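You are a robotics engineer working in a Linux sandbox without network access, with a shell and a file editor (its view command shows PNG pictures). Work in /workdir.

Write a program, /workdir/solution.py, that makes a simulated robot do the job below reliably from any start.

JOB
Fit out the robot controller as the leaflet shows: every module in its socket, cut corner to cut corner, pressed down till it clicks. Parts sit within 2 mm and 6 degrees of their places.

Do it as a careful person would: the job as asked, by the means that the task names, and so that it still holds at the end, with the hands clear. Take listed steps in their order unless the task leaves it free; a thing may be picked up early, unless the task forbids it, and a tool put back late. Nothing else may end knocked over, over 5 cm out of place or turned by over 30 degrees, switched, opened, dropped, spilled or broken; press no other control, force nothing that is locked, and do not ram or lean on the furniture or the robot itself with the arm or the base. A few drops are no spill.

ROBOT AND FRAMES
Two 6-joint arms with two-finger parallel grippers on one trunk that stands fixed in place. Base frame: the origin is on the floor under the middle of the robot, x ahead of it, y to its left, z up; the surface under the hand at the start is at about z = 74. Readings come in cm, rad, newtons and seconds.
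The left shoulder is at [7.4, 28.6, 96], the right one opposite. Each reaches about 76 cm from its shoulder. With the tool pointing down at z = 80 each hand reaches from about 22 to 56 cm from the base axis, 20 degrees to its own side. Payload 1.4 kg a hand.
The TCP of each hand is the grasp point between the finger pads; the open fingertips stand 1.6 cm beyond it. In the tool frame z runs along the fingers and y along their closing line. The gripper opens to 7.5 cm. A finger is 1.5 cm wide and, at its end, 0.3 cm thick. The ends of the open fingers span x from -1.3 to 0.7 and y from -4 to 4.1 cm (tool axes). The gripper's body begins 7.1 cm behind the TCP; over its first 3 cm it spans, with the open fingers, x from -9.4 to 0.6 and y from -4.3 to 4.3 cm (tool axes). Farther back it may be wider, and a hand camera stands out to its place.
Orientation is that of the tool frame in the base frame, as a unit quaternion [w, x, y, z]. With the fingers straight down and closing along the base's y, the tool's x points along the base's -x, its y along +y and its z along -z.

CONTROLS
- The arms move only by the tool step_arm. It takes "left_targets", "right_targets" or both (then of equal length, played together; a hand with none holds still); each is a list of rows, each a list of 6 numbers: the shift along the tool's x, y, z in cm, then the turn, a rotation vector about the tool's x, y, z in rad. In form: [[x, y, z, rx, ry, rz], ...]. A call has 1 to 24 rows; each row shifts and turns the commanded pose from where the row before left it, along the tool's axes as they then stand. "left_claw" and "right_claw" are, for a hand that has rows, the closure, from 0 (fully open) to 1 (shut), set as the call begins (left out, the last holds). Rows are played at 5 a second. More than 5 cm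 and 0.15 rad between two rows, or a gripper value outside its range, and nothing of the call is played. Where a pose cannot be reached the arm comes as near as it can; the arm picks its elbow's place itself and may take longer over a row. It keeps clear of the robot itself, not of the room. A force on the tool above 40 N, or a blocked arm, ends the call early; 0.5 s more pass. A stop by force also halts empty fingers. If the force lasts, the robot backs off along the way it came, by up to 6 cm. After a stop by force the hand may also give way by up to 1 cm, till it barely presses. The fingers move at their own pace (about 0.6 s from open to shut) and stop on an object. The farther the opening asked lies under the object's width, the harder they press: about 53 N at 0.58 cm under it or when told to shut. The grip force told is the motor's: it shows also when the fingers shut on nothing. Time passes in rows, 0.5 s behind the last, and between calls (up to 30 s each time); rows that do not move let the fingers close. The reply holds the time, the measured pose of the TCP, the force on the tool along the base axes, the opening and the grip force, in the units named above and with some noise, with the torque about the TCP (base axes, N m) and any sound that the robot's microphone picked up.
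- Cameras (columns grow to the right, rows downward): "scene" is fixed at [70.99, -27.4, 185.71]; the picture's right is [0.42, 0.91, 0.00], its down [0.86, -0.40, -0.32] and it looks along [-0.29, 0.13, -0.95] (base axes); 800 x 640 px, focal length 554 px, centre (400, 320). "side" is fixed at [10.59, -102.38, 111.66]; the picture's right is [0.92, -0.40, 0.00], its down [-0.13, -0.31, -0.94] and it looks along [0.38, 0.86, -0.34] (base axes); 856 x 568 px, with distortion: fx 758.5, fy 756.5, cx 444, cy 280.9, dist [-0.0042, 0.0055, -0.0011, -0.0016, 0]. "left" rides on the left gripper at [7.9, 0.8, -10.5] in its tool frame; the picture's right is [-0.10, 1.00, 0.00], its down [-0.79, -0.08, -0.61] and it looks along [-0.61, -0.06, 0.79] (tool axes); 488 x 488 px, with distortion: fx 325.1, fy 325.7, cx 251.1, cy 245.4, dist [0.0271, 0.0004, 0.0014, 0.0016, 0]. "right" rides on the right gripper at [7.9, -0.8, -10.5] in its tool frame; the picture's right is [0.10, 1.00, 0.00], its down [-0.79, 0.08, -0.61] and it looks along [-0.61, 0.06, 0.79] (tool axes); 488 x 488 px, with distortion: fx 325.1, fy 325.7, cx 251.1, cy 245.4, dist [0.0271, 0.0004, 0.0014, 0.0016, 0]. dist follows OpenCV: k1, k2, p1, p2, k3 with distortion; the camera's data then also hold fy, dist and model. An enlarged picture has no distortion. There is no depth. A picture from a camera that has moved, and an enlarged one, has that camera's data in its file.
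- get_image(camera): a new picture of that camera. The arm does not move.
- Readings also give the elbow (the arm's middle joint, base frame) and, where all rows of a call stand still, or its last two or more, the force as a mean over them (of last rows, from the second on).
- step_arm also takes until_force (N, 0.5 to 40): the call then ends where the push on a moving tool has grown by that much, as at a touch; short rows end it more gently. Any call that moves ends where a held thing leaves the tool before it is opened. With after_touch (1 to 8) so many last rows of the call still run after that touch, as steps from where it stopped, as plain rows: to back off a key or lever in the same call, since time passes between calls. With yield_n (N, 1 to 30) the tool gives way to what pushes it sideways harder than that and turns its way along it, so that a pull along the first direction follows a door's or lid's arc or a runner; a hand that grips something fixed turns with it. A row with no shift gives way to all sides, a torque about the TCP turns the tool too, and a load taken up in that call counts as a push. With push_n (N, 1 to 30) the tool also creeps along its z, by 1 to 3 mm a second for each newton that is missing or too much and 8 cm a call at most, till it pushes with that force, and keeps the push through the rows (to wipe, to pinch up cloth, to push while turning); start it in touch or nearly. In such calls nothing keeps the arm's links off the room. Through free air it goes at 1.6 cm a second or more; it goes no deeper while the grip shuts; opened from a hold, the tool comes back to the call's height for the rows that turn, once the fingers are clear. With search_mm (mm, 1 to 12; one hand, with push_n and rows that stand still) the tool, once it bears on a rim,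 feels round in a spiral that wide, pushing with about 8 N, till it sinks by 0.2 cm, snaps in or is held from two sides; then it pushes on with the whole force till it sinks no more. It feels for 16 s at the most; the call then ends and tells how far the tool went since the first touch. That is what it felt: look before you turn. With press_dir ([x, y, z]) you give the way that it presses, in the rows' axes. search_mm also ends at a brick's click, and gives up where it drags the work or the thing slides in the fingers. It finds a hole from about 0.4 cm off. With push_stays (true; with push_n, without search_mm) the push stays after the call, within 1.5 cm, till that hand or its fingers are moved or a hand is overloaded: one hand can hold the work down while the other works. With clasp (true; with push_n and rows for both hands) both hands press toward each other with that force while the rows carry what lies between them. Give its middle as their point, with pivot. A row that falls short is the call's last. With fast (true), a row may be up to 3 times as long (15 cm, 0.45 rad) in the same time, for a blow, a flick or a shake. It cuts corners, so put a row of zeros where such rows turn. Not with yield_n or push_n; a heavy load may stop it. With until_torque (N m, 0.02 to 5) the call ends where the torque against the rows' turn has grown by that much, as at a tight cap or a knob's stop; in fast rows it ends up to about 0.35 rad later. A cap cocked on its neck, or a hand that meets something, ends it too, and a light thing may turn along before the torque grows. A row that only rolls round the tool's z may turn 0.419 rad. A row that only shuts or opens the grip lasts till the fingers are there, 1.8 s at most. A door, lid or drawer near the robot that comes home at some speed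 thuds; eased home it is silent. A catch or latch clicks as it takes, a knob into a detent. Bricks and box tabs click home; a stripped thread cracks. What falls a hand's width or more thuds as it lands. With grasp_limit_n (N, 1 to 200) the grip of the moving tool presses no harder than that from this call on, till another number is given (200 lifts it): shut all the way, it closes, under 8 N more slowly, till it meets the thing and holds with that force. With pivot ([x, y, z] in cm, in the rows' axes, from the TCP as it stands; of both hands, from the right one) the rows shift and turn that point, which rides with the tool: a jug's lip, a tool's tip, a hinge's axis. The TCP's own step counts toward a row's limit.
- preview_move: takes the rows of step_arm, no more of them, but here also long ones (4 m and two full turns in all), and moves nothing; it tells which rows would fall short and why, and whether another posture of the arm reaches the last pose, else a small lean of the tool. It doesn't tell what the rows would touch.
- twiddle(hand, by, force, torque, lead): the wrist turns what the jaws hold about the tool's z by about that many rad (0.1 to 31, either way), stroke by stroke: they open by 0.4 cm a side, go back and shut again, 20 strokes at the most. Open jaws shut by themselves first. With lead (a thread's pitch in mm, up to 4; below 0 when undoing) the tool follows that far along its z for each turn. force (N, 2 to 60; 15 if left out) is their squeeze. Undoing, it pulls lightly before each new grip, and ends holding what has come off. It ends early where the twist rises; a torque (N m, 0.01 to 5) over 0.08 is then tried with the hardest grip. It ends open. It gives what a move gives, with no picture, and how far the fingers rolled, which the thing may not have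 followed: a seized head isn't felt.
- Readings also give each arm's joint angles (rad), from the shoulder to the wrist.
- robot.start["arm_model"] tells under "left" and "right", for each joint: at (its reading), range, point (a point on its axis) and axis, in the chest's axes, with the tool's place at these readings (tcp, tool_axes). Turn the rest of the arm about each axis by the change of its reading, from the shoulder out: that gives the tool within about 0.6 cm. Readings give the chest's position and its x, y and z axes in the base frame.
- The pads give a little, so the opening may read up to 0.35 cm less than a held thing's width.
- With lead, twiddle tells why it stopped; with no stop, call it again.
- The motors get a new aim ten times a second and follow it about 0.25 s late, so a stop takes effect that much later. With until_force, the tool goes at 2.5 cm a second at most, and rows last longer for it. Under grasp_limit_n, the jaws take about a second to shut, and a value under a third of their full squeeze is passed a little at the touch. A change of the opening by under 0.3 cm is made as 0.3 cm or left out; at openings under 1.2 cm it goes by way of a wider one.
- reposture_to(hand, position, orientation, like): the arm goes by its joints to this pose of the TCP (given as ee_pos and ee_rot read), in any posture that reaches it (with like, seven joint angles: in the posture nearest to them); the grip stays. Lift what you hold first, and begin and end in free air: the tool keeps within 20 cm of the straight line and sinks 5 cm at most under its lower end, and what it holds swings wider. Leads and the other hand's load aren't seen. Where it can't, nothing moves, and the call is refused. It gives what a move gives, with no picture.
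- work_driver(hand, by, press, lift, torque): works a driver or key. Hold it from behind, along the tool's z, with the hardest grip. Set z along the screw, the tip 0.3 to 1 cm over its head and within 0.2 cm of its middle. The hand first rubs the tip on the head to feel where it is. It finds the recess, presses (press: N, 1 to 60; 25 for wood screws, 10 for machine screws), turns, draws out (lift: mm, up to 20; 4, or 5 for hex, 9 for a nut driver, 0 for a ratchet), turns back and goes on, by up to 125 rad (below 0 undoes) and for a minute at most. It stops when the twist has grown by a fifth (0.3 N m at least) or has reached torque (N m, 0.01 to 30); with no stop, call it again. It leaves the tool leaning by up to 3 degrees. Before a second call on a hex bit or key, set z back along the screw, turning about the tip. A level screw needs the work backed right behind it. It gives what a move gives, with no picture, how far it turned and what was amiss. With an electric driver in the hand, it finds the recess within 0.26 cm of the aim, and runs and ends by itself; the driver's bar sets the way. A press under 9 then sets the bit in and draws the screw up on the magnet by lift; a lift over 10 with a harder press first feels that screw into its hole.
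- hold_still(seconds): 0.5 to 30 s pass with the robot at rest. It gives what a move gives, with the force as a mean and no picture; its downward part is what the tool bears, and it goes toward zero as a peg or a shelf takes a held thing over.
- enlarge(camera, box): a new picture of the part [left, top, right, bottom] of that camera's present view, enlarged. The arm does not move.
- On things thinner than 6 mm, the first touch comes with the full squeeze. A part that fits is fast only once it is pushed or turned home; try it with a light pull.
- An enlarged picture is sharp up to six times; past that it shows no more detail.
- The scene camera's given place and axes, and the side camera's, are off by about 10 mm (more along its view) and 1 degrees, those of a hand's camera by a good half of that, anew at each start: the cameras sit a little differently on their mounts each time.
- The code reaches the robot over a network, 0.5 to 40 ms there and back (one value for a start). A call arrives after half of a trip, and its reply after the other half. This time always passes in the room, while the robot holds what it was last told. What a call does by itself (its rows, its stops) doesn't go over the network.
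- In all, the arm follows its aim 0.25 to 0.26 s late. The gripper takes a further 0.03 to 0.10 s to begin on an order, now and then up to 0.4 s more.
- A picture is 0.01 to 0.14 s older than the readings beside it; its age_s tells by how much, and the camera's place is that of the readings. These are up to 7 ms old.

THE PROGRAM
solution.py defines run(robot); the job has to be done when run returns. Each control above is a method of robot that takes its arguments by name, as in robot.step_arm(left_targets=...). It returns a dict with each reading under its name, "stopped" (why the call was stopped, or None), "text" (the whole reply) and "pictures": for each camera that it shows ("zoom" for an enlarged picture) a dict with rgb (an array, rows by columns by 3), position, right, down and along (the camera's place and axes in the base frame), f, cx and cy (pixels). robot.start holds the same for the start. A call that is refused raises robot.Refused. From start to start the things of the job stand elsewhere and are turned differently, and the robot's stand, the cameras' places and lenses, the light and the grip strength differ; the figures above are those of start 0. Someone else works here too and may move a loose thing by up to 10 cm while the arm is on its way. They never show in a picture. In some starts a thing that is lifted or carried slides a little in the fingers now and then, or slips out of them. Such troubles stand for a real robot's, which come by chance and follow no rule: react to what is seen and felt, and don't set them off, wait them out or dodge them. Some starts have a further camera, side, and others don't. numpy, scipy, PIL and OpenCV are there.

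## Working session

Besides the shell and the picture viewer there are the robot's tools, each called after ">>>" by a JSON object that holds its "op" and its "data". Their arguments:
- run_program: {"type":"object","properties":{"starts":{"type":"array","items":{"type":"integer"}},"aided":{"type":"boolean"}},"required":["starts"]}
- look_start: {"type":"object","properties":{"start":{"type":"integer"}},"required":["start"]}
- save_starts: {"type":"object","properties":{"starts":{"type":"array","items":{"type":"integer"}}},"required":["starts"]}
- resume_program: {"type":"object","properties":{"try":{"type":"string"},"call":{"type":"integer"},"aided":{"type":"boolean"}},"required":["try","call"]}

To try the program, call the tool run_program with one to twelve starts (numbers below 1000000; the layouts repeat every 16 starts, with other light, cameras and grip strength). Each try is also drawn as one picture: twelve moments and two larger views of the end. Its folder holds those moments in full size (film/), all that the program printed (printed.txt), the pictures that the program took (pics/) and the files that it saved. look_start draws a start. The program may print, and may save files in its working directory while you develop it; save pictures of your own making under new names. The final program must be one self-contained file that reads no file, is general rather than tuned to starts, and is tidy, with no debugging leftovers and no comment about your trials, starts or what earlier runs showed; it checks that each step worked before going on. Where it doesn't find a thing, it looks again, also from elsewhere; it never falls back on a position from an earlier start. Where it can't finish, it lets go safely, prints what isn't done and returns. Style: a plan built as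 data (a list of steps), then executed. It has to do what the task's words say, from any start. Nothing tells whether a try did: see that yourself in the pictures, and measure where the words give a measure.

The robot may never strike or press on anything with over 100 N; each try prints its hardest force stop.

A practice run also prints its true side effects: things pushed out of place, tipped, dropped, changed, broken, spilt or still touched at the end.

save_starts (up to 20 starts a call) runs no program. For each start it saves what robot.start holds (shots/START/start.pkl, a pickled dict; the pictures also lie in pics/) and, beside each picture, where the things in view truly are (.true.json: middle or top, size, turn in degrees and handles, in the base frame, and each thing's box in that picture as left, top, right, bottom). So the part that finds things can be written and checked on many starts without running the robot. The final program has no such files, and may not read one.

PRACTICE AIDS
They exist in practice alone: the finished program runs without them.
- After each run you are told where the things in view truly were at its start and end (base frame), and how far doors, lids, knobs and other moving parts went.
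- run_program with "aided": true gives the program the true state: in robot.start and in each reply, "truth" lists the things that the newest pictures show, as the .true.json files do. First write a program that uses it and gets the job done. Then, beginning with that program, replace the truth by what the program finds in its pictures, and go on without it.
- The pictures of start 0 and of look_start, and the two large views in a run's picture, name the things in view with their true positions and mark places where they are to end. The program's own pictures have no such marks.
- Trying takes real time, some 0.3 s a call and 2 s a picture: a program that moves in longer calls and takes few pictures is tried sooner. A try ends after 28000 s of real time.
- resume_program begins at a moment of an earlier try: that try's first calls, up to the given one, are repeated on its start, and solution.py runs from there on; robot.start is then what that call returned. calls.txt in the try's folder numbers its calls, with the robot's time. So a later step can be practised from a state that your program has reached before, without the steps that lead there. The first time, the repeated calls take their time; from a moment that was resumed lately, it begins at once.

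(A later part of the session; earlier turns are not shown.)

View /workdir/runs/031_start141/film.png

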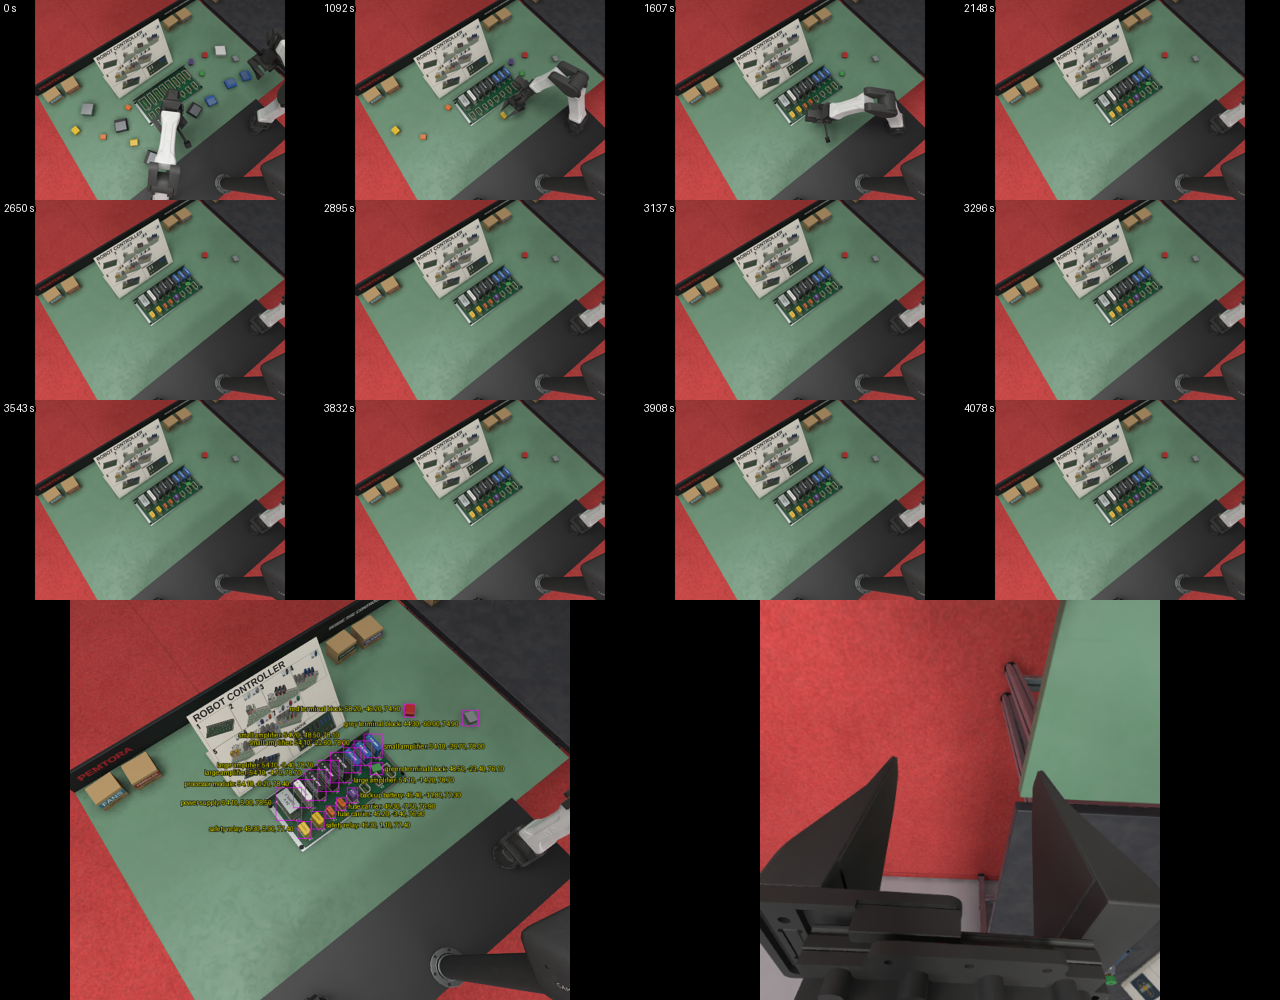

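```bash
cd /workdir && a=$(grep -n "SEATED K1" runs/031_start140/log.txt | head -1 | cut -d: -f1); b=$(grep -n "SEATED K2" runs/031_start140/log.txt | head -1 | cut -d: -f1); sed -n "${a},${b}p" runs/031_start140/log.txt | grep -vE "  sink|  glance|COMB|tumbled|spot_board|  held|  board" | cut -c1-210 | head -150
```

```text
[958 1179]   SEATED K1 0.92 164 [-0.03  0.01  0.01] [ 0.01 -0.96 -0.23] off 0.04 eye [ 7. -2. 15.] ([50.3, 20.8, 77.3], 1, [75.2, 79.5])
[960 1179] PLAN left safety relay (68.0,56.2,75.10)+x/0 yaw-125 z90 -> (41.0,12.0,75.10)+x/0 yaw150 q [-12.54  80.98  34.41  30.49 120.39  31.61]
[964 1187]   near safety relay 0.97 159 (69.4,57.1,74.98)+x/0 yaw-125 off [ 1.33  0.93 -0.12] 0.3 0.3s
[964 1187] TROUBLE the safety relay lies otherwise than planned for
[966 1192] STOPPED stopped in row 14 (left hand): the arm was blocked; the commanded pose is now the measured one
[966 1192] TROUBLE the left arm was stopped on its way
[985 1224]   ANEW [1.2  2.54]
[993 1234]   identify safety relay 4 26 0.75 (68.0,56.6,75.07)+x/0 yaw-125 81.4s
[1014 1302]   ANEW [1.11 1.43]
[1022 1312]   identify safety relay 4 26 0.75 (68.0,56.6,75.07)+x/0 yaw-125 76.2s
[1022 1312] FOUND safety relay (68.0,56.6,75.10)+x/0 yaw-125  truth [67.26 55.62 75.1 ] tilt 90 [74.0, 76.2]
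[1022 1312] PLAN left safety relay (68.0,56.6,75.10)+x/0 yaw-125 z90 -> (41.0,12.0,75.10)+x/0 yaw150 q [-12.9   80.82  34.79  30.05 120.09  31.2 ]
[1025 1346]   near safety relay 0.31 148 (67.9,56.9,75.64)+x/0 yaw-129 off [-0.09  0.3   0.54] 4.7 0.2s
[1025 1346] TROUBLE the safety relay is not where it was
[1027 1350] STOPPED stopped in row 14 (left hand): the arm was blocked; the commanded pose is now the measured one
[1027 1350] TROUBLE the left arm was stopped on its way
[1031 1355]   ANEW [0.17 0.5 ]
[1048 1383]   ANEW [0.29 0.77]
[1055 1392]   identify safety relay 4 26 0.74 (68.0,56.5,75.07)+x/0 yaw-125 88.8s
[1076 1461]   ANEW [0.24 0.32]
[1083 1470]   identify safety relay 4 26 0.74 (68.0,56.5,75.08)+x/0 yaw-125 87.6s
[1083 1470] FOUND safety relay (68.0,56.5,75.10)+x/0 yaw-125  truth [67.26 55.62 75.1 ] tilt 90 [74.0, 76.2]
[1083 1470] PLAN left safety relay (68.0,56.5,75.10)+x/0 yaw-125 z90 -> (41.0,12.0,75.10)+x/0 yaw150 q [-12.88  80.92  34.59  30.15 120.08  31.19]
[1086 1504]   near safety relay 0.97 158 (68.5,56.8,74.20)+x/1 yaw-125 off [ 0.45  0.28 -0.9 ] 1.2 0.3s
[1092 1508]   near safety relay 0.04 163 (68.4,56.7,74.16)+x/1 yaw-122 off [-0.05 -0.08 -0.04] 2.9 0.3s
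[1092 1508] TROUBLE the safety relay is not where it was
[1112 1545]   ANEW [0.92 1.45]
[1120 1555]   identify safety relay 4 26 0.74 (68.0,56.6,75.07)+x/0 yaw-125 90.6s
[1141 1624]   ANEW [1.13 1.34]
[1149 1634]   identify safety relay 4 26 0.74 (68.0,56.6,75.08)+x/0 yaw-125 86.1s
[1149 1634] FOUND safety relay (68.0,56.6,75.10)+x/0 yaw-125  truth [67.26 55.62 75.1 ] tilt 90 [74.0, 76.2]
[1149 1634] PLAN left safety relay (68.0,56.6,75.10)+x/0 yaw-125 z90 -> (41.0,12.0,75.10)+x/0 yaw150 q [-12.93  80.89  34.64  30.12 120.08  31.19]
[1152 1667]   near safety relay 0.33 141 (67.6,56.6,75.92)+x/0 yaw-129 off [-0.43  0.03  0.82] 4.4 0.3s
[1152 1667] TROUBLE the safety relay is not where it was
[1179 1712]   identify safety relay 4 26 0.74 (68.0,56.6,75.07)+x/0 yaw-125 87.7s
[1206 1790]   identify safety relay 4 26 0.74 (68.0,56.5,75.07)+x/0 yaw-125 87.9s
[1206 1790] FOUND safety relay (68.0,56.5,75.10)+x/0 yaw-125  truth [67.26 55.62 75.1 ] tilt 90 [74.0, 76.2]
[1206 1790] PLAN left safety relay (68.0,56.5,75.10)+x/0 yaw-125 z90 -> (41.0,12.0,75.10)+x/0 yaw150 q [-12.89  80.93  34.57  30.17 120.08  31.19]
[1209 1823]   near safety relay 0.35 158 (67.2,57.1,75.61)+x/0 yaw-131 off [-0.84  0.59  0.51] 6.7 0.3s
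[1209 1823] TROUBLE the safety relay is not where it was
[1211 1828] STOPPED stopped in row 14 (left hand): the arm was blocked; the commanded pose is now the measured one
[1211 1828] TROUBLE the left arm was stopped on its way
[1215 1833]   ANEW [0.09 0.39]
[1232 1863]   ANEW [0.35 0.62]
[1239 1872]   identify safety relay 4 26 0.75 (68.0,56.6,75.08)+x/0 yaw-125 95.6s
[1265 1950]   identify safety relay 4 26 0.74 (68.0,56.5,75.07)+x/0 yaw-125 101.2s
[1265 1950] FOUND safety relay (68.0,56.5,75.10)+x/0 yaw-125  truth [67.26 55.62 75.1 ] tilt 90 [74.0, 76.2]
[1265 1950] PLAN left safety relay (68.0,56.5,75.10)+x/0 yaw-125 z90 -> (41.0,12.0,75.10)+x/0 yaw150 q [-12.89  80.9   34.62  30.15 120.1   31.21]
[1268 1983]   near safety relay 0.23 175 (68.5,57.4,75.35)+x/0 yaw-128 off [0.54 0.86 0.25] 3.5 0.4s
[1268 1983] TROUBLE the safety relay is not where it was
[1273 1992]   ANEW [0.51 0.51]
[1290 2023]   ANEW [0.55 1.18]
[1297 2032]   identify safety relay 4 26 0.75 (68.0,56.6,75.08)+x/0 yaw-125 102.1s
[1318 2103]   ANEW [0.93 1.82]
[1326 2113]   identify safety relay 4 26 0.75 (68.0,56.5,75.08)+x/0 yaw-125 97.4s
[1326 2113] FOUND safety relay (68.0,56.5,75.10)+x/0 yaw-125  truth [67.26 55.62 75.1 ] tilt 90 [74.0, 76.2]
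[1326 2113] PLAN left safety relay (68.0,56.5,75.10)+x/0 yaw-125 z90 -> (41.0,12.0,75.10)+x/0 yaw150 q [-12.87  80.79  34.85  30.01 120.08  31.19]
[1330 2147]   near safety relay 0.95 163 (69.1,56.9,74.98)+x/0 yaw-125 off [ 1.11  0.4  -0.12] 0.2 0.3s
[1330 2147] TROUBLE the safety relay lies otherwise than planned for
[1331 2147] PLAN drag left safety relay (69.1,56.9,75.10)+x/0 yaw-125 [-3.86 -1.04  0.  ]
[1334 2155]   near safety relay 0.96 175 (69.5,57.4,74.85)+x/0 yaw-125 off [ 0.35  0.48 -0.25] 0.5 0.3s
[1345 2164]   touch True F [-0.8 -1.2  0.5] lag 0.46 z 
[1346 2168]   push [-0. -0. -6.] off [-0.02  0.   -0.49] F [ 1.5  0.4 -1.9]
[1373 2214]   identify safety relay 4 26 0.68 (65.9,56.2,75.10)+x/0 yaw-126 96.0s
[1401 2295]   identify safety relay 4 26 0.7 (65.9,56.2,75.10)+x/0 yaw-126 95.7s
[1401 2295] FOUND safety relay (65.9,56.2,75.10)+x/0 yaw-126  truth [65.16 55.12 75.1 ] tilt 90 [74.0, 76.2]
[1401 2295] PLAN left safety relay (65.9,56.2,75.10)+x/0 yaw-126 z90 -> (41.0,12.0,75.10)+x/0 yaw150 q [-13.99  74.72  44.5   30.46 116.12  31.76]
[1404 2328]   near safety relay 0.98 158 (66.3,56.3,74.96)+x/0 yaw-126 off [ 0.37  0.18 -0.14] 0.2 0.3s
[1409 2331]   near safety relay 0.96 158 (66.6,56.5,74.94)+x/0 yaw-126 off [ 0.3   0.12 -0.03] 0.1 0.3s
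[1418 2340]   grip 0 4.12 F [-0.2 -0.2  1. ] lag 0.26
[1436 2358]   touch True F [ 0.1  0.  -1.3] lag -0.03 z 73.57
[1437 2359]   grip 5.4 5.4 F [ 0.  -0.4 -0.7] lag -0.06
[1439 2361]   near safety relay 0.95 158 (41.5,11.9,74.77)+x/0 yaw150 off [-0.11  0.11 -0.33] 0.2 0.3s
[1440 2361] PLAN left safety relay (41.5,11.9,75.10)+x/0 yaw150 y55 -> (41.0,12.0,76.10)+z/0 yaw150 q [ 49.95  66.28  67.28  68.1  120.24 -64.91]
[1444 2370]   near safety relay 0.98 163 (41.3,12.1,75.11)+x/0 yaw150 off [-0.24  0.19  0.01] 0.2 0.2s
[1447 2372]   near safety relay 0.97 163 (41.3,12.1,75.07)+x/0 yaw150 off [-0.01  0.01 -0.04] 0.1 0.3s
[1453 2377]   grip 0 3.53 F [-0.6  0.8  1.2] lag 0.16
[1470 2395]   touch True F [-0.2  0.  -0.4] lag -0.02 z 73.51
[1471 2396]   grip 4.8 4.83 F [-0.2  0.2 -0.2] lag -0.03
[1473 2398]   near safety relay 0.77 192 (41.5,11.8,75.70)+z/0 yaw151 off [ 0.13  0.05 -0.4 ] 1.6 0.4s
[1474 2398] PLAN left safety relay (41.5,11.8,76.10)+z/0 yaw151 y0 -> K2 q [30.92 56.69 68.35 61.87 87.63  3.11]
[1477 2403]   near safety relay 0.89 202 (41.0,12.2,75.99)+z/0 yaw151 off [-0.57  0.38 -0.11] 1.0 0.3s
[1480 2405]   near safety relay 0.88 202 (41.0,12.2,75.97)+z/0 yaw150 off [ 0.02 -0.02 -0.02] 0.2 0.4s
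[1488 2413]   grip 0 3.51 F [ 0.7 -0.7  0.7] lag 0.11
[1503 2428]   push [-0. -0. -4.] off [0.12 0.06 1.13] F [-2.1  0.9  9. ]
[1504 2429]   push [-0. -0. -7.] off [0.08 0.03 1.13] F [-4.9  0.6  9.7]
[1505 2430]   push [ -0.  -0. -10.] off [0.05 0.07 1.15] F [-1.5  0.5 14.5]
[1506 2432]   push [0. 0. 0.] off [ 0.11 -0.03  0.04] F [0.2 0.2 0. ]
[1506 2432]   PRESS outside
[1517 2441]   push [-0. -0. -4.] off [-0.14  0.08  0.68] F [-2.1  1.8  6.8]
[1518 2442]   push [-0. -0. -7.] off [-0.16  0.2   0.5 ] F [-3.4  0.3 10.8]
[1519 2443]   push [ -0.  -0. -10.] off [-0.22  0.11  0.37] F [-4.8  0.9 12.2]
[1520 2444]   push [ -0.  -0. -14.] off [-0.18  0.15  0.31] F [-2.2  0.9 11. ]
[1521 2446]   push [ -0.  -0. -18.] off [-0.19  0.22  0.2 ] F [-1.5  0.6 11.7]
[1522 2448] TEXT heard: snap
[1522 2448]   push [ -0.  -0. -23.] off [-0.21  0.14 -0.06] F [-3.7  1.   9.3]
[1523 2450]   push [0. 0. 0.] off [-0.07  0.   -0.05] F [-2.4  0.9 -2.4]
[1523 2450]   PRESS home
[1523 2450] STRESS lean 270 1.71
[1525 2452]   grip 4.3 4.31 F [ 2.2  0.4 -1.7] lag -0.32
[1531 2459]   SEATED K2 0.87 161 [-0.   -0.08  0.08] [2.04 0.34 0.11] off 0.10 eye [-3. -9. 24.] ([50.2, 16.2, 77.4], 3, [75.2, 79.6])
```

```bash
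cd /workdir && for s in 140 139 141 135 133 142; do echo == $s $(grep -c SEATED runs/031_start$s/log.txt); grep -E "SEATED|straighten" runs/031_start$s/log.txt | grep -B1 -A1 straighten | grep -v '^--' | sed -E 's/^\[([0-9]+) [0-9]+\] +/\1 /; s/eye \[[^]]*\]//' | cut -c1-140; done | head -150
```

```text
== 140 48
188 SEATED PSU 0.94 171 [-0.16 -0.01  0.11] [ 0.06 -3.33 -0.1 ] off 0.22  ([59.1, 20.1, 78.5], 3, [75.2, 81.8])
189 PLAN straighten left [1.5  0.05 3.2 ] slant 15 PSU
213 SEATED PSU 0.92 149 [ 0.  0. -0.] [-0.11 -0.06 -0.14] off 0.01  ([59.1, 20.0, 78.4], 0, [75.2, 81.6])
307 SEATED CPU 0.9 132 [-0.21  0.01  0.06] [-0.1  -4.31 -0.03] off 0.25  ([59.1, 15.0, 78.5], 4, [75.2, 81.7])
308 PLAN straighten left [ 0.5  -0.07  3.2 ] slant 15 CPU
315 SEATED CPU 0.9 183 [-0.22  0.02  0.06] [-0.04 -4.3  -0.02] off 0.25  ([59.1, 15.0, 78.5], 4, [75.2, 81.7])
316 PLAN straighten left [ 0.5  -0.03  3.2 ] slant 30 CPU
337 SEATED CPU 0.94 169 [ 0.   -0.01  0.03] [ 0.02 -0.08 -0.14] off 0.01  ([59.1, 14.8, 78.4], 0, [75.2, 81.6])
836 SEATED J6 0.83 182 [ 0.01 -0.14  0.11] [2.59 0.58 0.28] off 0.19  ([59.0, -11.8, 78.1], 3, [75.2, 81.1])
837 PLAN straighten right [-0.11  2.44  2.8 ] slant 15 J6
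855 SEATED J6 0.76 139 [-0.01 -0.09  0.12] [1.89 0.35 0.13] off 0.13  ([59.0, -11.7, 78.1], 2, [75.2, 81.0])
861 SEATED J6 0.86 182 [-0.01 -0.1   0.1 ] [1.9  0.35 0.28] off 0.14  ([59.0, -11.7, 78.1], 2, [75.2, 81.0])
862 PLAN straighten right [-0.09  2.46  2.8 ] slant 15 J6
877 SEATED J6 0.84 139 [-0.   -0.06  0.11] [1.31 0.45 0.02] off 0.10  ([59.0, -11.7, 78.1], 2, [75.2, 81.0])
== 139 55
285 SEATED PSU 0.9 171 [-0.11 -0.01  0.11] [ 0.07 -2.25 -0.24] off 0.15  ([59.1, 15.1, 78.5], 2, [75.2, 81.8])
286 PLAN straighten left [1.5 0.1 3.2] slant 15 PSU
308 SEATED PSU 0.78 182 [0.   0.   0.11] [ 0.2  -0.16 -0.24] off 0.02  ([59.1, 15.0, 78.4], 0, [75.2, 81.6])
428 SEATED CPU 0.88 162 [-0.02 -0.15  0.14] [ 2.68 -0.33  0.36] off 0.22  ([58.9, 9.8, 78.6], 3, [75.2, 82.0])
429 PLAN straighten left [0.06 3.08 3.2 ] slant 30 CPU
445 SEATED CPU 0.9 168 [0.   0.   0.04] [-0.06  0.15  0.4 ] off 0.01  ([59.1, 9.8, 78.4], 0, [75.2, 81.6])
530 SEATED J1 0.83 193 [-0.06 -0.14  0.16] [ 2.35 -1.12  0.32] off 0.23  ([58.9, 5.4, 78.9], 3, [75.2, 82.6])
531 PLAN straighten left [0.34 2.8  3.5 ] slant 30 J1
549 SEATED J1 0.85 183 [-0.   -0.07  0.11] [ 1.23 -0.11  0.37] off 0.11  ([59.0, 5.3, 78.8], 1, [75.2, 82.4])
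1643 SEATED J1 0.8 192 [-0.03 -0.1   0.16] [ 1.83 -0.67  0.06] off 0.17  ([59.0, 5.3, 78.8], 1, [75.2, 82.4])
1644 PLAN straighten left [0.28 2.91 3.5 ] slant 30 J1
1661 SEATED J1 0.72 182 [ 0.08 -0.04  0.  ] [0.36 1.02 0.12] off 0.08  ([59.1, 5.3, 78.7], 0, [75.2, 82.2])
== 141 20
331 SEATED CPU 0.52 141 [-0.04  0.13  0.14] [-2.12 -1.08  0.01] off 0.20  ([54.3, -0.2, 78.7], 4, [75.2, 82.2])
332 PLAN straighten left [ 0.29 -2.51  3.2 ] slant 15 CPU
355 SEATED CPU 0.87 138 [-0.02 -0.01  0.08] [ 0.34 -0.35  0.22] off 0.04  ([54.1, -0.2, 78.4], 0, [75.2, 81.6])
439 SEATED J1 0.86 193 [-0.05 -0.09  0.14] [ 1.52 -1.02 -0.06] off 0.16  ([54.0, -4.6, 78.8], 2, [75.2, 82.4])
440 PLAN straighten right [0.44 2.58 3.5 ] slant 15 J1
460 SEATED J1 0.92 192 [ 0.   -0.01  0.05] [ 0.21  0.05 -0.15] off 0.02  ([54.1, -4.7, 78.7], 0, [75.2, 82.2])
== 135 48
269 SEATED CPU 0.81 158 [-0.1  -0.03  0.07] [ 0.44 -2.06 -0.29] off 0.13  ([54.1, 4.9, 78.5], 2, [75.2, 81.7])
270 PLAN straighten left [0.49 0.65 3.2 ] slant 15 CPU
287 SEATED CPU 0.9 164 [-0.02 -0.01  0.1 ] [ 0.3  -0.46 -0.19] off 0.04  ([54.1, 4.8, 78.4], 1, [75.2, 81.7])
368 SEATED J1 0.86 184 [0.07 0.09 0.13] [-1.61  1.35 -0.23] off 0.18  ([54.2, 0.2, 78.8], 2, [75.2, 82.4])
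369 PLAN straighten right [-0.51 -2.38  3.5 ] slant 15 J1
390 SEATED J1 0.92 170 [-0.01  0.06  0.11] [-0.98 -0.18 -0.15] off 0.09  ([54.2, 0.3, 78.8], 1, [75.2, 82.4])
475 SEATED J2 0.82 186 [-0.01  0.19  0.17] [-2.97 -0.07  0.48] off 0.25  ([54.3, -4.4, 78.9], 3, [75.2, 82.6])
476 PLAN straighten right [ 0.02 -3.1   3.5 ] slant 0 J2
495 SEATED J2 0.87 146 [0.01 0.17 0.17] [-2.85 -0.11  0.41] off 0.25  ([54.3, -4.4, 78.9], 3, [75.2, 82.6])
496 PLAN straighten right [ 0.03 -3.1   3.5 ] slant 0 J2
513 SEATED J2 0.89 142 [-0.    0.14  0.16] [-2.35 -0.26  0.35] off 0.20  ([54.2, -4.4, 78.9], 3, [75.2, 82.5])
514 PLAN straighten right [ 0.09 -3.08  3.5 ] slant 0 J2
530 SEATED J2 0.9 145 [-0.01  0.12  0.15] [-1.96 -0.27  0.33] off 0.17  ([54.2, -4.4, 78.8], 2, [75.2, 82.5])
531 PLAN straighten right [ 0.11 -3.07  3.5 ] slant 0 J2
551 SEATED J2 0.88 141 [-0.01  0.05  0.1 ] [-0.91 -0.    0.23] off 0.08  ([54.2, -4.4, 78.8], 1, [75.2, 82.3])
699 SEATED J4 0.89 182 [-0.01 -0.12  0.12] [ 2.31 -0.52 -0.46] off 0.17  ([54.0, -13.5, 78.1], 3, [75.2, 81.1])
700 PLAN straighten right [0.11 2.44 2.8 ] slant 15 J4
718 SEATED J4 0.88 144 [-0.    0.    0.04] [-0.13  0.22 -0.43] off 0.02  ([54.1, -13.5, 78.0], 0, [75.2, 80.8])
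794 SEATED J5 0.85 182 [-0.03 -0.14  0.13] [ 2.83 -0.95 -0.3 ] off 0.21  ([54.0, -17.6, 78.2], 3, [75.2, 81.2])
795 PLAN straighten right [0.16 2.37 2.8 ] slant 0 J5
810 SEATED J5 0.88 135 [-0.01 -0.01  0.03] [ 0.03 -0.42 -0.33] off 0.02  ([54.1, -17.6, 78.0], 0, [75.2, 80.8])
884 SEATED J6 0.88 182 [-0.01 -0.11  0.13] [ 2.07 -0.3  -0.53] off 0.15  ([54.0, -21.7, 78.1], 2, [75.2, 81.0])
885 PLAN straighten right [0.07 2.47 2.8 ] slant 0 J6
901 SEATED J6 0.89 138 [-0.01 -0.01  0.04] [ 0.08 -0.25 -0.5 ] off 0.02  ([54.1, -21.7, 78.0], 0, [75.2, 80.8])
1090 SEATED K2 0.88 165 [-0.05 -0.08  0.14] [ 2.62 -1.4   0.12] off 0.15  ([45.2, 6.2, 77.4], 3, [75.2, 79.6])
1091 PLAN straighten left [0.28 1.15 2.1 ] slant 0 K2
1114 SEATED K2 0.92 164 [-0.    0.01  0.09] [-0.39 -0.14  0.13] off 0.02  ([45.3, 6.2, 77.3], 0, [75.2, 79.4])
1670 SEATED J3 0.83 165 [-0.01  0.13  0.12] [-1.98 -0.25  0.14] off 0.17  ([54.2, -9.1, 78.8], 2, [75.2, 82.4])
1671 PLAN straighten right [ 0.1  -3.08  3.5 ] slant 0 J3
1688 SEATED J3 0.88 155 [0.01 0.01 0.01] [-0.06  0.11  0.18] off 0.01  ([54.1, -9.1, 78.7], 0, [75.2, 82.2])
== 133 61
197 SEATED PSU 0.82 199 [-0.02 -0.14  0.09] [ 2.44 -0.21  0.04] off 0.21  ([54.0, 15.0, 78.6], 3, [75.2, 82.0])
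198 PLAN straighten left [0.13 3.09 3.2 ] slant 15 PSU
217 SEATED PSU 0.86 149 [ 0.01 -0.    0.06] [-0.01  0.03  0.13] off 0.00  ([54.1, 15.0, 78.4], 0, [75.2, 81.6])
327 SEATED CPU 0.84 152 [0.04 0.13 0.14] [-2.41  0.37 -0.08] off 0.20  ([54.2, 9.8, 78.6], 3, [75.2, 81.9])
328 PLAN straighten left [-0.07 -3.07  3.2 ] slant 0 CPU
348 SEATED CPU 0.84 144 [-0.01 -0.    0.05] [ 0.04 -0.44 -0.07] off 0.03  ([54.1, 9.8, 78.4], 0, [75.2, 81.6])
604 SEATED J3 0.85 192 [ 0.13 -0.    0.09] [0.01 2.54 0.23] off 0.16  ([54.1, -4.2, 78.8], 2, [75.2, 82.3])
605 PLAN straighten right [-0.8   0.01  3.5 ] slant 15 J3
625 SEATED J3 0.82 148 [0.08 0.02 0.04] [-0.26  1.41 -0.1 ] off 0.10  ([54.1, -4.2, 78.8], 1, [75.2, 82.3])
== 142 43
195 SEATED PSU 0.91 149 [-0.11 -0.02  0.09] [-0.11 -2.04 -0.2 ] off 0.14  ([54.1, 10.1, 78.5], 2, [75.2, 81.7])
196 PLAN straighten left [ 1.5  -0.17  3.2 ] slant 15 PSU
215 SEATED PSU 0.72 185 [-0.02  0.    0.  ] [-0.11 -0.44 -0.12] off 0.03  ([54.1, 10.0, 78.4], 1, [75.2, 81.6])
493 SEATED J2 0.84 182 [-0.01  0.14  0.11] [-2.21 -0.03  0.51] off 0.19  ([54.2, -4.4, 78.8], 2, [75.2, 82.5])
494 PLAN straighten right [ 0.01 -3.1   3.5 ] slant 0 J2
505 SEATED J2 0.87 165 [ 0.01 -0.   -0.  ] [0.03 0.18 0.32] off 0.01  ([54.1, -4.4, 78.7], 0, [75.2, 82.2])
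795 SEATED J5 0.83 182 [-0.03 -0.11  0.13] [ 2.18 -0.76 -0.51] off 0.16  ([54.0, -17.6, 78.1], 3, [75.2, 81.1])
796 PLAN straighten right [0.17 2.36 2.8 ] slant 0 J5
815 SEATED J5 0.84 157 [0.02 0.01 0.08] [ 0.2   0.28 -0.45] off 0.02  ([54.1, -17.6, 78.0], 0, [75.2, 80.8])
```

```bash
cd /workdir && cat dev/r9.py; cat src/20_arms.py; python dev/r9.py 031_start140 left 960 968;  python dev/r9.py 031_start140 left 1083 1094
```

```text
from lib import *
def recs(d):
    f=open(d+'/rec.pkl','rb');out=[]
    while 1:
        try: out.append(pickle.load(f))
        except EOFError: return out
R=recs('/workdir/runs/'+sys.argv[1]);h=sys.argv[2]
np.set_printoptions(precision=1)
for n in range(int(sys.argv[3]),int(sys.argv[4])):
    name,kw,e=R[n-1]
    if h+'_joint angles' in e: print(n,name,[k for k in kw if 'targets' in k],len(kw.get(h+'_targets',[])),e[h+'_ee_pos'],e[h+'_opening'],e.get(h+'_contact_force'),np.delete(e[h+'_joint angles'],2)/DEG,e['stopped'],[l[:150] for l in e['text'].split('\n') if 'reach' in l])

# ---------------------------------------------------------------- the arms

HANDS = ("left", "right")
SIDE = {"left": 1, "right": -1}
SHOULDER = {hand: np.array([6.0, 30.0 * side, 96.0]) for hand, side in SIDE.items()}
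JOINT_LOW = np.array([-2.58309, -1.53589, 0.03491, -1.53589, 0.03491, -2.05949])
JOINT_HIGH = np.array([3.01942, 2.05949, 3.05433, 1.53589, 3.10669, 2.05949])
JOINT_STIFFNESS = np.array([80.0, 80, 80, 10, 10, 10])
UPPER_ARM, FOREARM, FOREARM_RISE = 26.4, math.hypot(24.5, 6.0), math.atan2(6.0, 24.5)
DOWN = np.diag([-1.0, 1.0, -1.0])
LINK_SHIFTS = ((2, 0, 0), (0, 0, UPPER_ARM), (24.5, 0, 6), (0, 0, -7.4), (0, 0, 0))
JOINT_AXES = (2, 1, 1, 1, 0, 2)
JOINT_ZERO = np.array([0, 0, 1, 1, 1, 0]) * math.pi / 2
FLANGE_TO_TCP = frame(DOWN, (-4.4, 0, -16.63))
STRAIGHTEST = 14 * DEG


def spin(axis, angle):
    """Turns about a coordinate axis, for an array of angles."""
    angle = np.asarray(angle, float)
    turn, (i, j) = np.zeros(angle.shape + (3, 3)), ((axis + 1) % 3, (axis + 2) % 3)
    turn[..., axis, axis] = 1
    turn[..., i, i] = turn[..., j, j] = np.cos(angle)
    turn[..., j, i], turn[..., i, j] = np.sin(angle), -np.sin(angle)
    return turn


def joint_signs(hand):
    return np.array([-SIDE[hand], 1, 1, 1, SIDE[hand], SIDE[hand]])


def link_frames(hand, joints):
    """The frames of the six links and of the tool."""
    angles = (np.asarray(joints) - JOINT_ZERO) * joint_signs(hand)
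    frames = [frame(spin(2, angles[..., 0]), SHOULDER[hand])]
    for index, offset in enumerate(LINK_SHIFTS, 1):
        frames.append(frames[-1] @ frame(spin(JOINT_AXES[index], angles[..., index]), offset))
    return frames + [frames[-1] @ FLANGE_TO_TCP]


def forward(hand, joints):
    return link_frames(hand, joints)[-1]


def inverse(hand, pose, straightest=0.0):
    """Joint angles for tool poses. Out of reach, the elbow keeps a bend of straightest."""
    axes, side = pose[..., :3, :3], SIDE[hand]
    wrist = pose[..., :3, 3] - 4.4 * axes[..., 0] - 16.63 * axes[..., 2] - SHOULDER[hand]
    bearing = np.arctan2(wrist[..., 1], wrist[..., 0])
    c, s = np.cos(bearing)[..., None], np.sin(bearing)[..., None]
    out, across, up = (axes[..., 0, :] * c + axes[..., 1, :] * s, axes[..., 1, :] * c - axes[..., 0, :] * s,
                       axes[..., 2, :])
    tilt = np.arctan2(out[..., 2], -up[..., 2])
    far = np.hypot(wrist[..., 0], wrist[..., 1]) - 2 - 7.4 * np.sin(tilt)
    high = wrist[..., 2] + 7.4 * np.cos(tilt)
    span = np.hypot(far, high)
    bend = np.arccos(np.clip((span ** 2 - UPPER_ARM ** 2 - FOREARM ** 2) / (2 * UPPER_ARM * FOREARM), -1, 1))
    bend = np.maximum(bend, straightest)
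    lift = np.arctan2(far, high) - np.arctan2(FOREARM * np.sin(bend), UPPER_ARM + FOREARM * np.cos(bend))
    ahead = out * np.cos(tilt)[..., None] + up * np.sin(tilt)[..., None]
    return np.stack([-side * bearing, lift, bend + FOREARM_RISE, math.pi - tilt - lift - bend - FOREARM_RISE,
                     math.pi / 2 + side * np.arcsin(np.clip(across[..., 2], -1, 1)),
                     side * np.arctan2(-ahead[..., 1], -ahead[..., 0])], -1)


def joint_screws(hand, frames):
    """Each joint's axis and a point on it."""
    axes = [frames[j][..., :3, JOINT_AXES[j]] * sign for j, sign in enumerate(joint_signs(hand))]
    return np.stack(axes, -2), np.stack([link[..., :3, 3] for link in frames[:6]], -2)


def weight_torques(hand, joints):
    """Roughly what the links' weight does to each joint (N m)."""
    frames = link_frames(hand, joints)
    axes, points = joint_screws(hand, frames)
    masses = ((1, 1.2, (0, 0, 13)), (2, 1.0, (12, 0, 5)), (3, 0.45, (5, 0, -5)), (4, 0.4, (0, 0, 0)),
              (5, 0.7, (0, 0, -6)))
    total = 0
    for link, mass, middle in masses:
        lever = (frames[link] @ (*middle, 1))[..., None, :3] - points
        total = total + np.sum(np.cross(lever, -0.0981 * mass * EZ) * axes, -1) * (np.arange(6) <= link)
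    return total


class Kinematics:
    """Where the tool truly is at given joint readings, learnt from what the hand's camera sees.

    The errors are a shifted base, a shifted tool, an offset in each joint and a sag under the arm's weight.
    """

    SLACK = np.array([2, 2, 1, 0.006, 0.006, 0.03] + [0.3] * 3 + [0.02] * 3 + [0.06] * 6 + [0.004] * 3 + [0.02] * 3)
    FLOOR = np.diag(np.array([0.07] * 3 + [0.003] * 3) ** 2)

    def __init__(self, hand):
        self.hand, self.errors, self.sightings = hand, np.zeros(24), []

    def parts(self, errors):
        base = shift(SHOULDER[self.hand]) @ motion(errors[:6]) @ shift(-SHOULDER[self.hand])
        return base, motion(errors[6:12]), errors[12:18], errors[18:]

    def tool(self, joints, errors=None, torques=None):
        base, tip, offsets, sag = self.parts(self.errors if errors is None else errors)
        torques = weight_torques(self.hand, joints) if torques is None else torques
        return base @ forward(self.hand, joints + offsets + sag * torques) @ tip

    def joints(self, pose, straightest=-1.0, rough=False):
        """The readings at which the tool truly has this pose."""
        base, tip, offsets, sag = self.parts(self.errors)
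        ideal = inv(base) @ pose @ inv(tip)
        slip = offsets + sag * weight_torques(self.hand, np.array([0, 0.9, 1.0, 0.8, 1.57, 0]))
        true = inverse(self.hand, ideal, max(0.0, straightest + slip[2]))
        if not rough:
            slip = offsets + sag * weight_torques(self.hand, true - slip)
        return true - slip

    def ends(self, joints):
        """The least and the greatest readings that the joints allow.

        The wrist keeps some room for the aim's lead under a load, and its end nears as the elbow straightens.
        """
        offsets, unknown, wrist = self.errors[12:18], 0 if self.sightings else 5 * DEG, np.eye(6)[3]
        straight = np.clip((50 * DEG + FOREARM_RISE - joints[..., 2:3]) / (30 * DEG), 0, 1)
        return (JOINT_LOW - np.minimum(offsets, 0) + unknown,
                JOINT_HIGH - np.maximum(offsets, wrist * 2.5 * DEG) - unknown - straight * wrist * 5 * DEG)

    def allowed(self, joints):
        low, high = self.ends(joints)
        return np.clip(joints, low + DEG, high - DEG)

    def strain(self, joints, margin=0.0):
        """A cost for a posture that is near the arm's limits, infinite beyond them."""
        bend, lean = joints[..., 2] - FOREARM_RISE, np.abs(joints[..., 4] - math.pi / 2)
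        low, high = self.ends(joints)
        spare = np.minimum(joints - low, high - joints).min(-1)
        cost = np.clip(2 - bend / (18 * DEG), 0, 2) + np.clip(1 - spare / (10 * DEG), 0, 1) + 0.3 * lean
        usable = (bend > STRAIGHTEST + 3 * DEG + margin) & (spare > 3 * DEG + margin) & (lean < 66 * DEG - margin)
        return np.where(usable & (bend < 135 * DEG) & (np.abs(joints[..., 0]) < 110 * DEG), cost, np.inf)

    def learn(self, joints, tool, spread):
        """Take in one sighting of the tool's pose, with its covariance in the tool's axes."""
        self.sightings.append((joints, tool, np.linalg.inv(np.linalg.cholesky(spread + self.FLOOR))))
        joints, tools, scales = map(np.array, zip(*self.sightings))
        torques = weight_torques(self.hand, joints)

        def misses(errors):
            off = inv(self.tool(joints, errors, torques)) @ tools
            return (scales @ np.hstack([off[:, :3, 3], rotvec(off[:, :3, :3])])[..., None])[..., 0]

        for turn in range(4):
            miss = misses(self.errors)
            slope = np.stack([(misses(self.errors + step) - miss).ravel() for step in np.eye(24) * 1e-5], 1) / 1e-5
            trust = 1 / (1 + np.sum(miss ** 2, 1) / 30) if turn or len(miss) > 8 else np.ones(len(miss))
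            weighted = slope.T * np.repeat(trust, 6)
            self.errors = self.errors - np.linalg.solve(weighted @ slope + np.diag(self.SLACK ** -2),
                                                        weighted @ miss.ravel() + self.errors / self.SLACK ** 2)
961 step_arm ['left_targets'] 15 [66.24, 49.92, 78.14] 5.4 [2.9, 0.1, 0.5] [-12.6  78.2  31.   35.6 120.1  31.7] None []
962 step_arm ['left_targets'] 2 [65.96, 49.86, 77.73] 5.4 [1.9, 0.5, 0.5] [-12.6  78.2  31.6  35.6 120.1  31.7] None []
963 step_arm ['left_targets'] 1 [65.96, 49.86, 77.72] 5.4 [2.6, 0.7, -0.7] [-12.6  78.2  31.6  35.6 120.1  31.7] None []
966 step_arm ['left_targets'] 14 [42.7, 66.13, 93.13] 7.5 [-3.9, -2.8, -2.0] [-39.9  44.4  55.9  56.1 109.8  20.7] stopped in row 14 (left hand): the arm was blocked; the commanded pose is now the measured one []
1084 step_arm ['left_targets'] 11 [65.75, 50.2, 77.85] 5.4 [6.0, 1.0, 0.2] [-12.9  77.8  32.1  35.8 119.8  31.5] None []
1085 step_arm ['left_targets'] 1 [65.86, 50.25, 77.95] 5.4 [2.9, 0.5, 0.6] [-12.9  77.2  33.1  34.7 120.   31.5] None []
1087 step_arm ['left_targets'] 1 [64.76, 50.13, 76.62] 5.4 [0.5, -0.3, 0.6] [-13.   80.1  28.9  39.7 119.9  30.8] None []
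1088 step_arm ['left_targets'] 1 [66.23, 50.26, 77.65] 5.4 [-6.1, -0.7, 1.1] [-12.9  78.8  30.8  34.9 119.6  30.6] None []
1089 step_arm ['left_targets'] 1 [64.82, 50.24, 75.91] 5.4 [4.5, 0.9, -1.1] [-13.1  82.9  24.8  41.5 120.   30.9] None []
1090 step_arm ['left_targets'] 3 [66.25, 50.56, 77.44] 5.4 [-3.4, -0.7, 0.1] [-13.1  79.5  30.1  34.8 120.   30.9] None []
1091 step_arm ['left_targets'] 1 [66.62, 50.64, 78.46] 5.4 [-5.9, -0.8, -0.3] [-13.1  77.9  31.4  33.6 120.   30.9] None []
```

```bash
cd /workdir && ls src && wc -l src/*.py
```

```text
10_geometry.py
20_arms.py
30_views.py
32_gripper.py
35_models.py
40_finding.py
45_space.py
50_planning.py
55_hand.py
60_cell.py
65_seeking.py
67_inspecting.py
70_handling.py
80_job.py
   141 src/10_geometry.py
   156 src/20_arms.py
   224 src/30_views.py
    55 src/32_gripper.py
   135 src/35_models.py
   292 src/40_finding.py
    82 src/45_space.py
   309 src/50_planning.py
   240 src/55_hand.py
   313 src/60_cell.py
   117 src/65_seeking.py
    60 src/67_inspecting.py
   262 src/70_handling.py
   106 src/80_job.py
  2492 total
```

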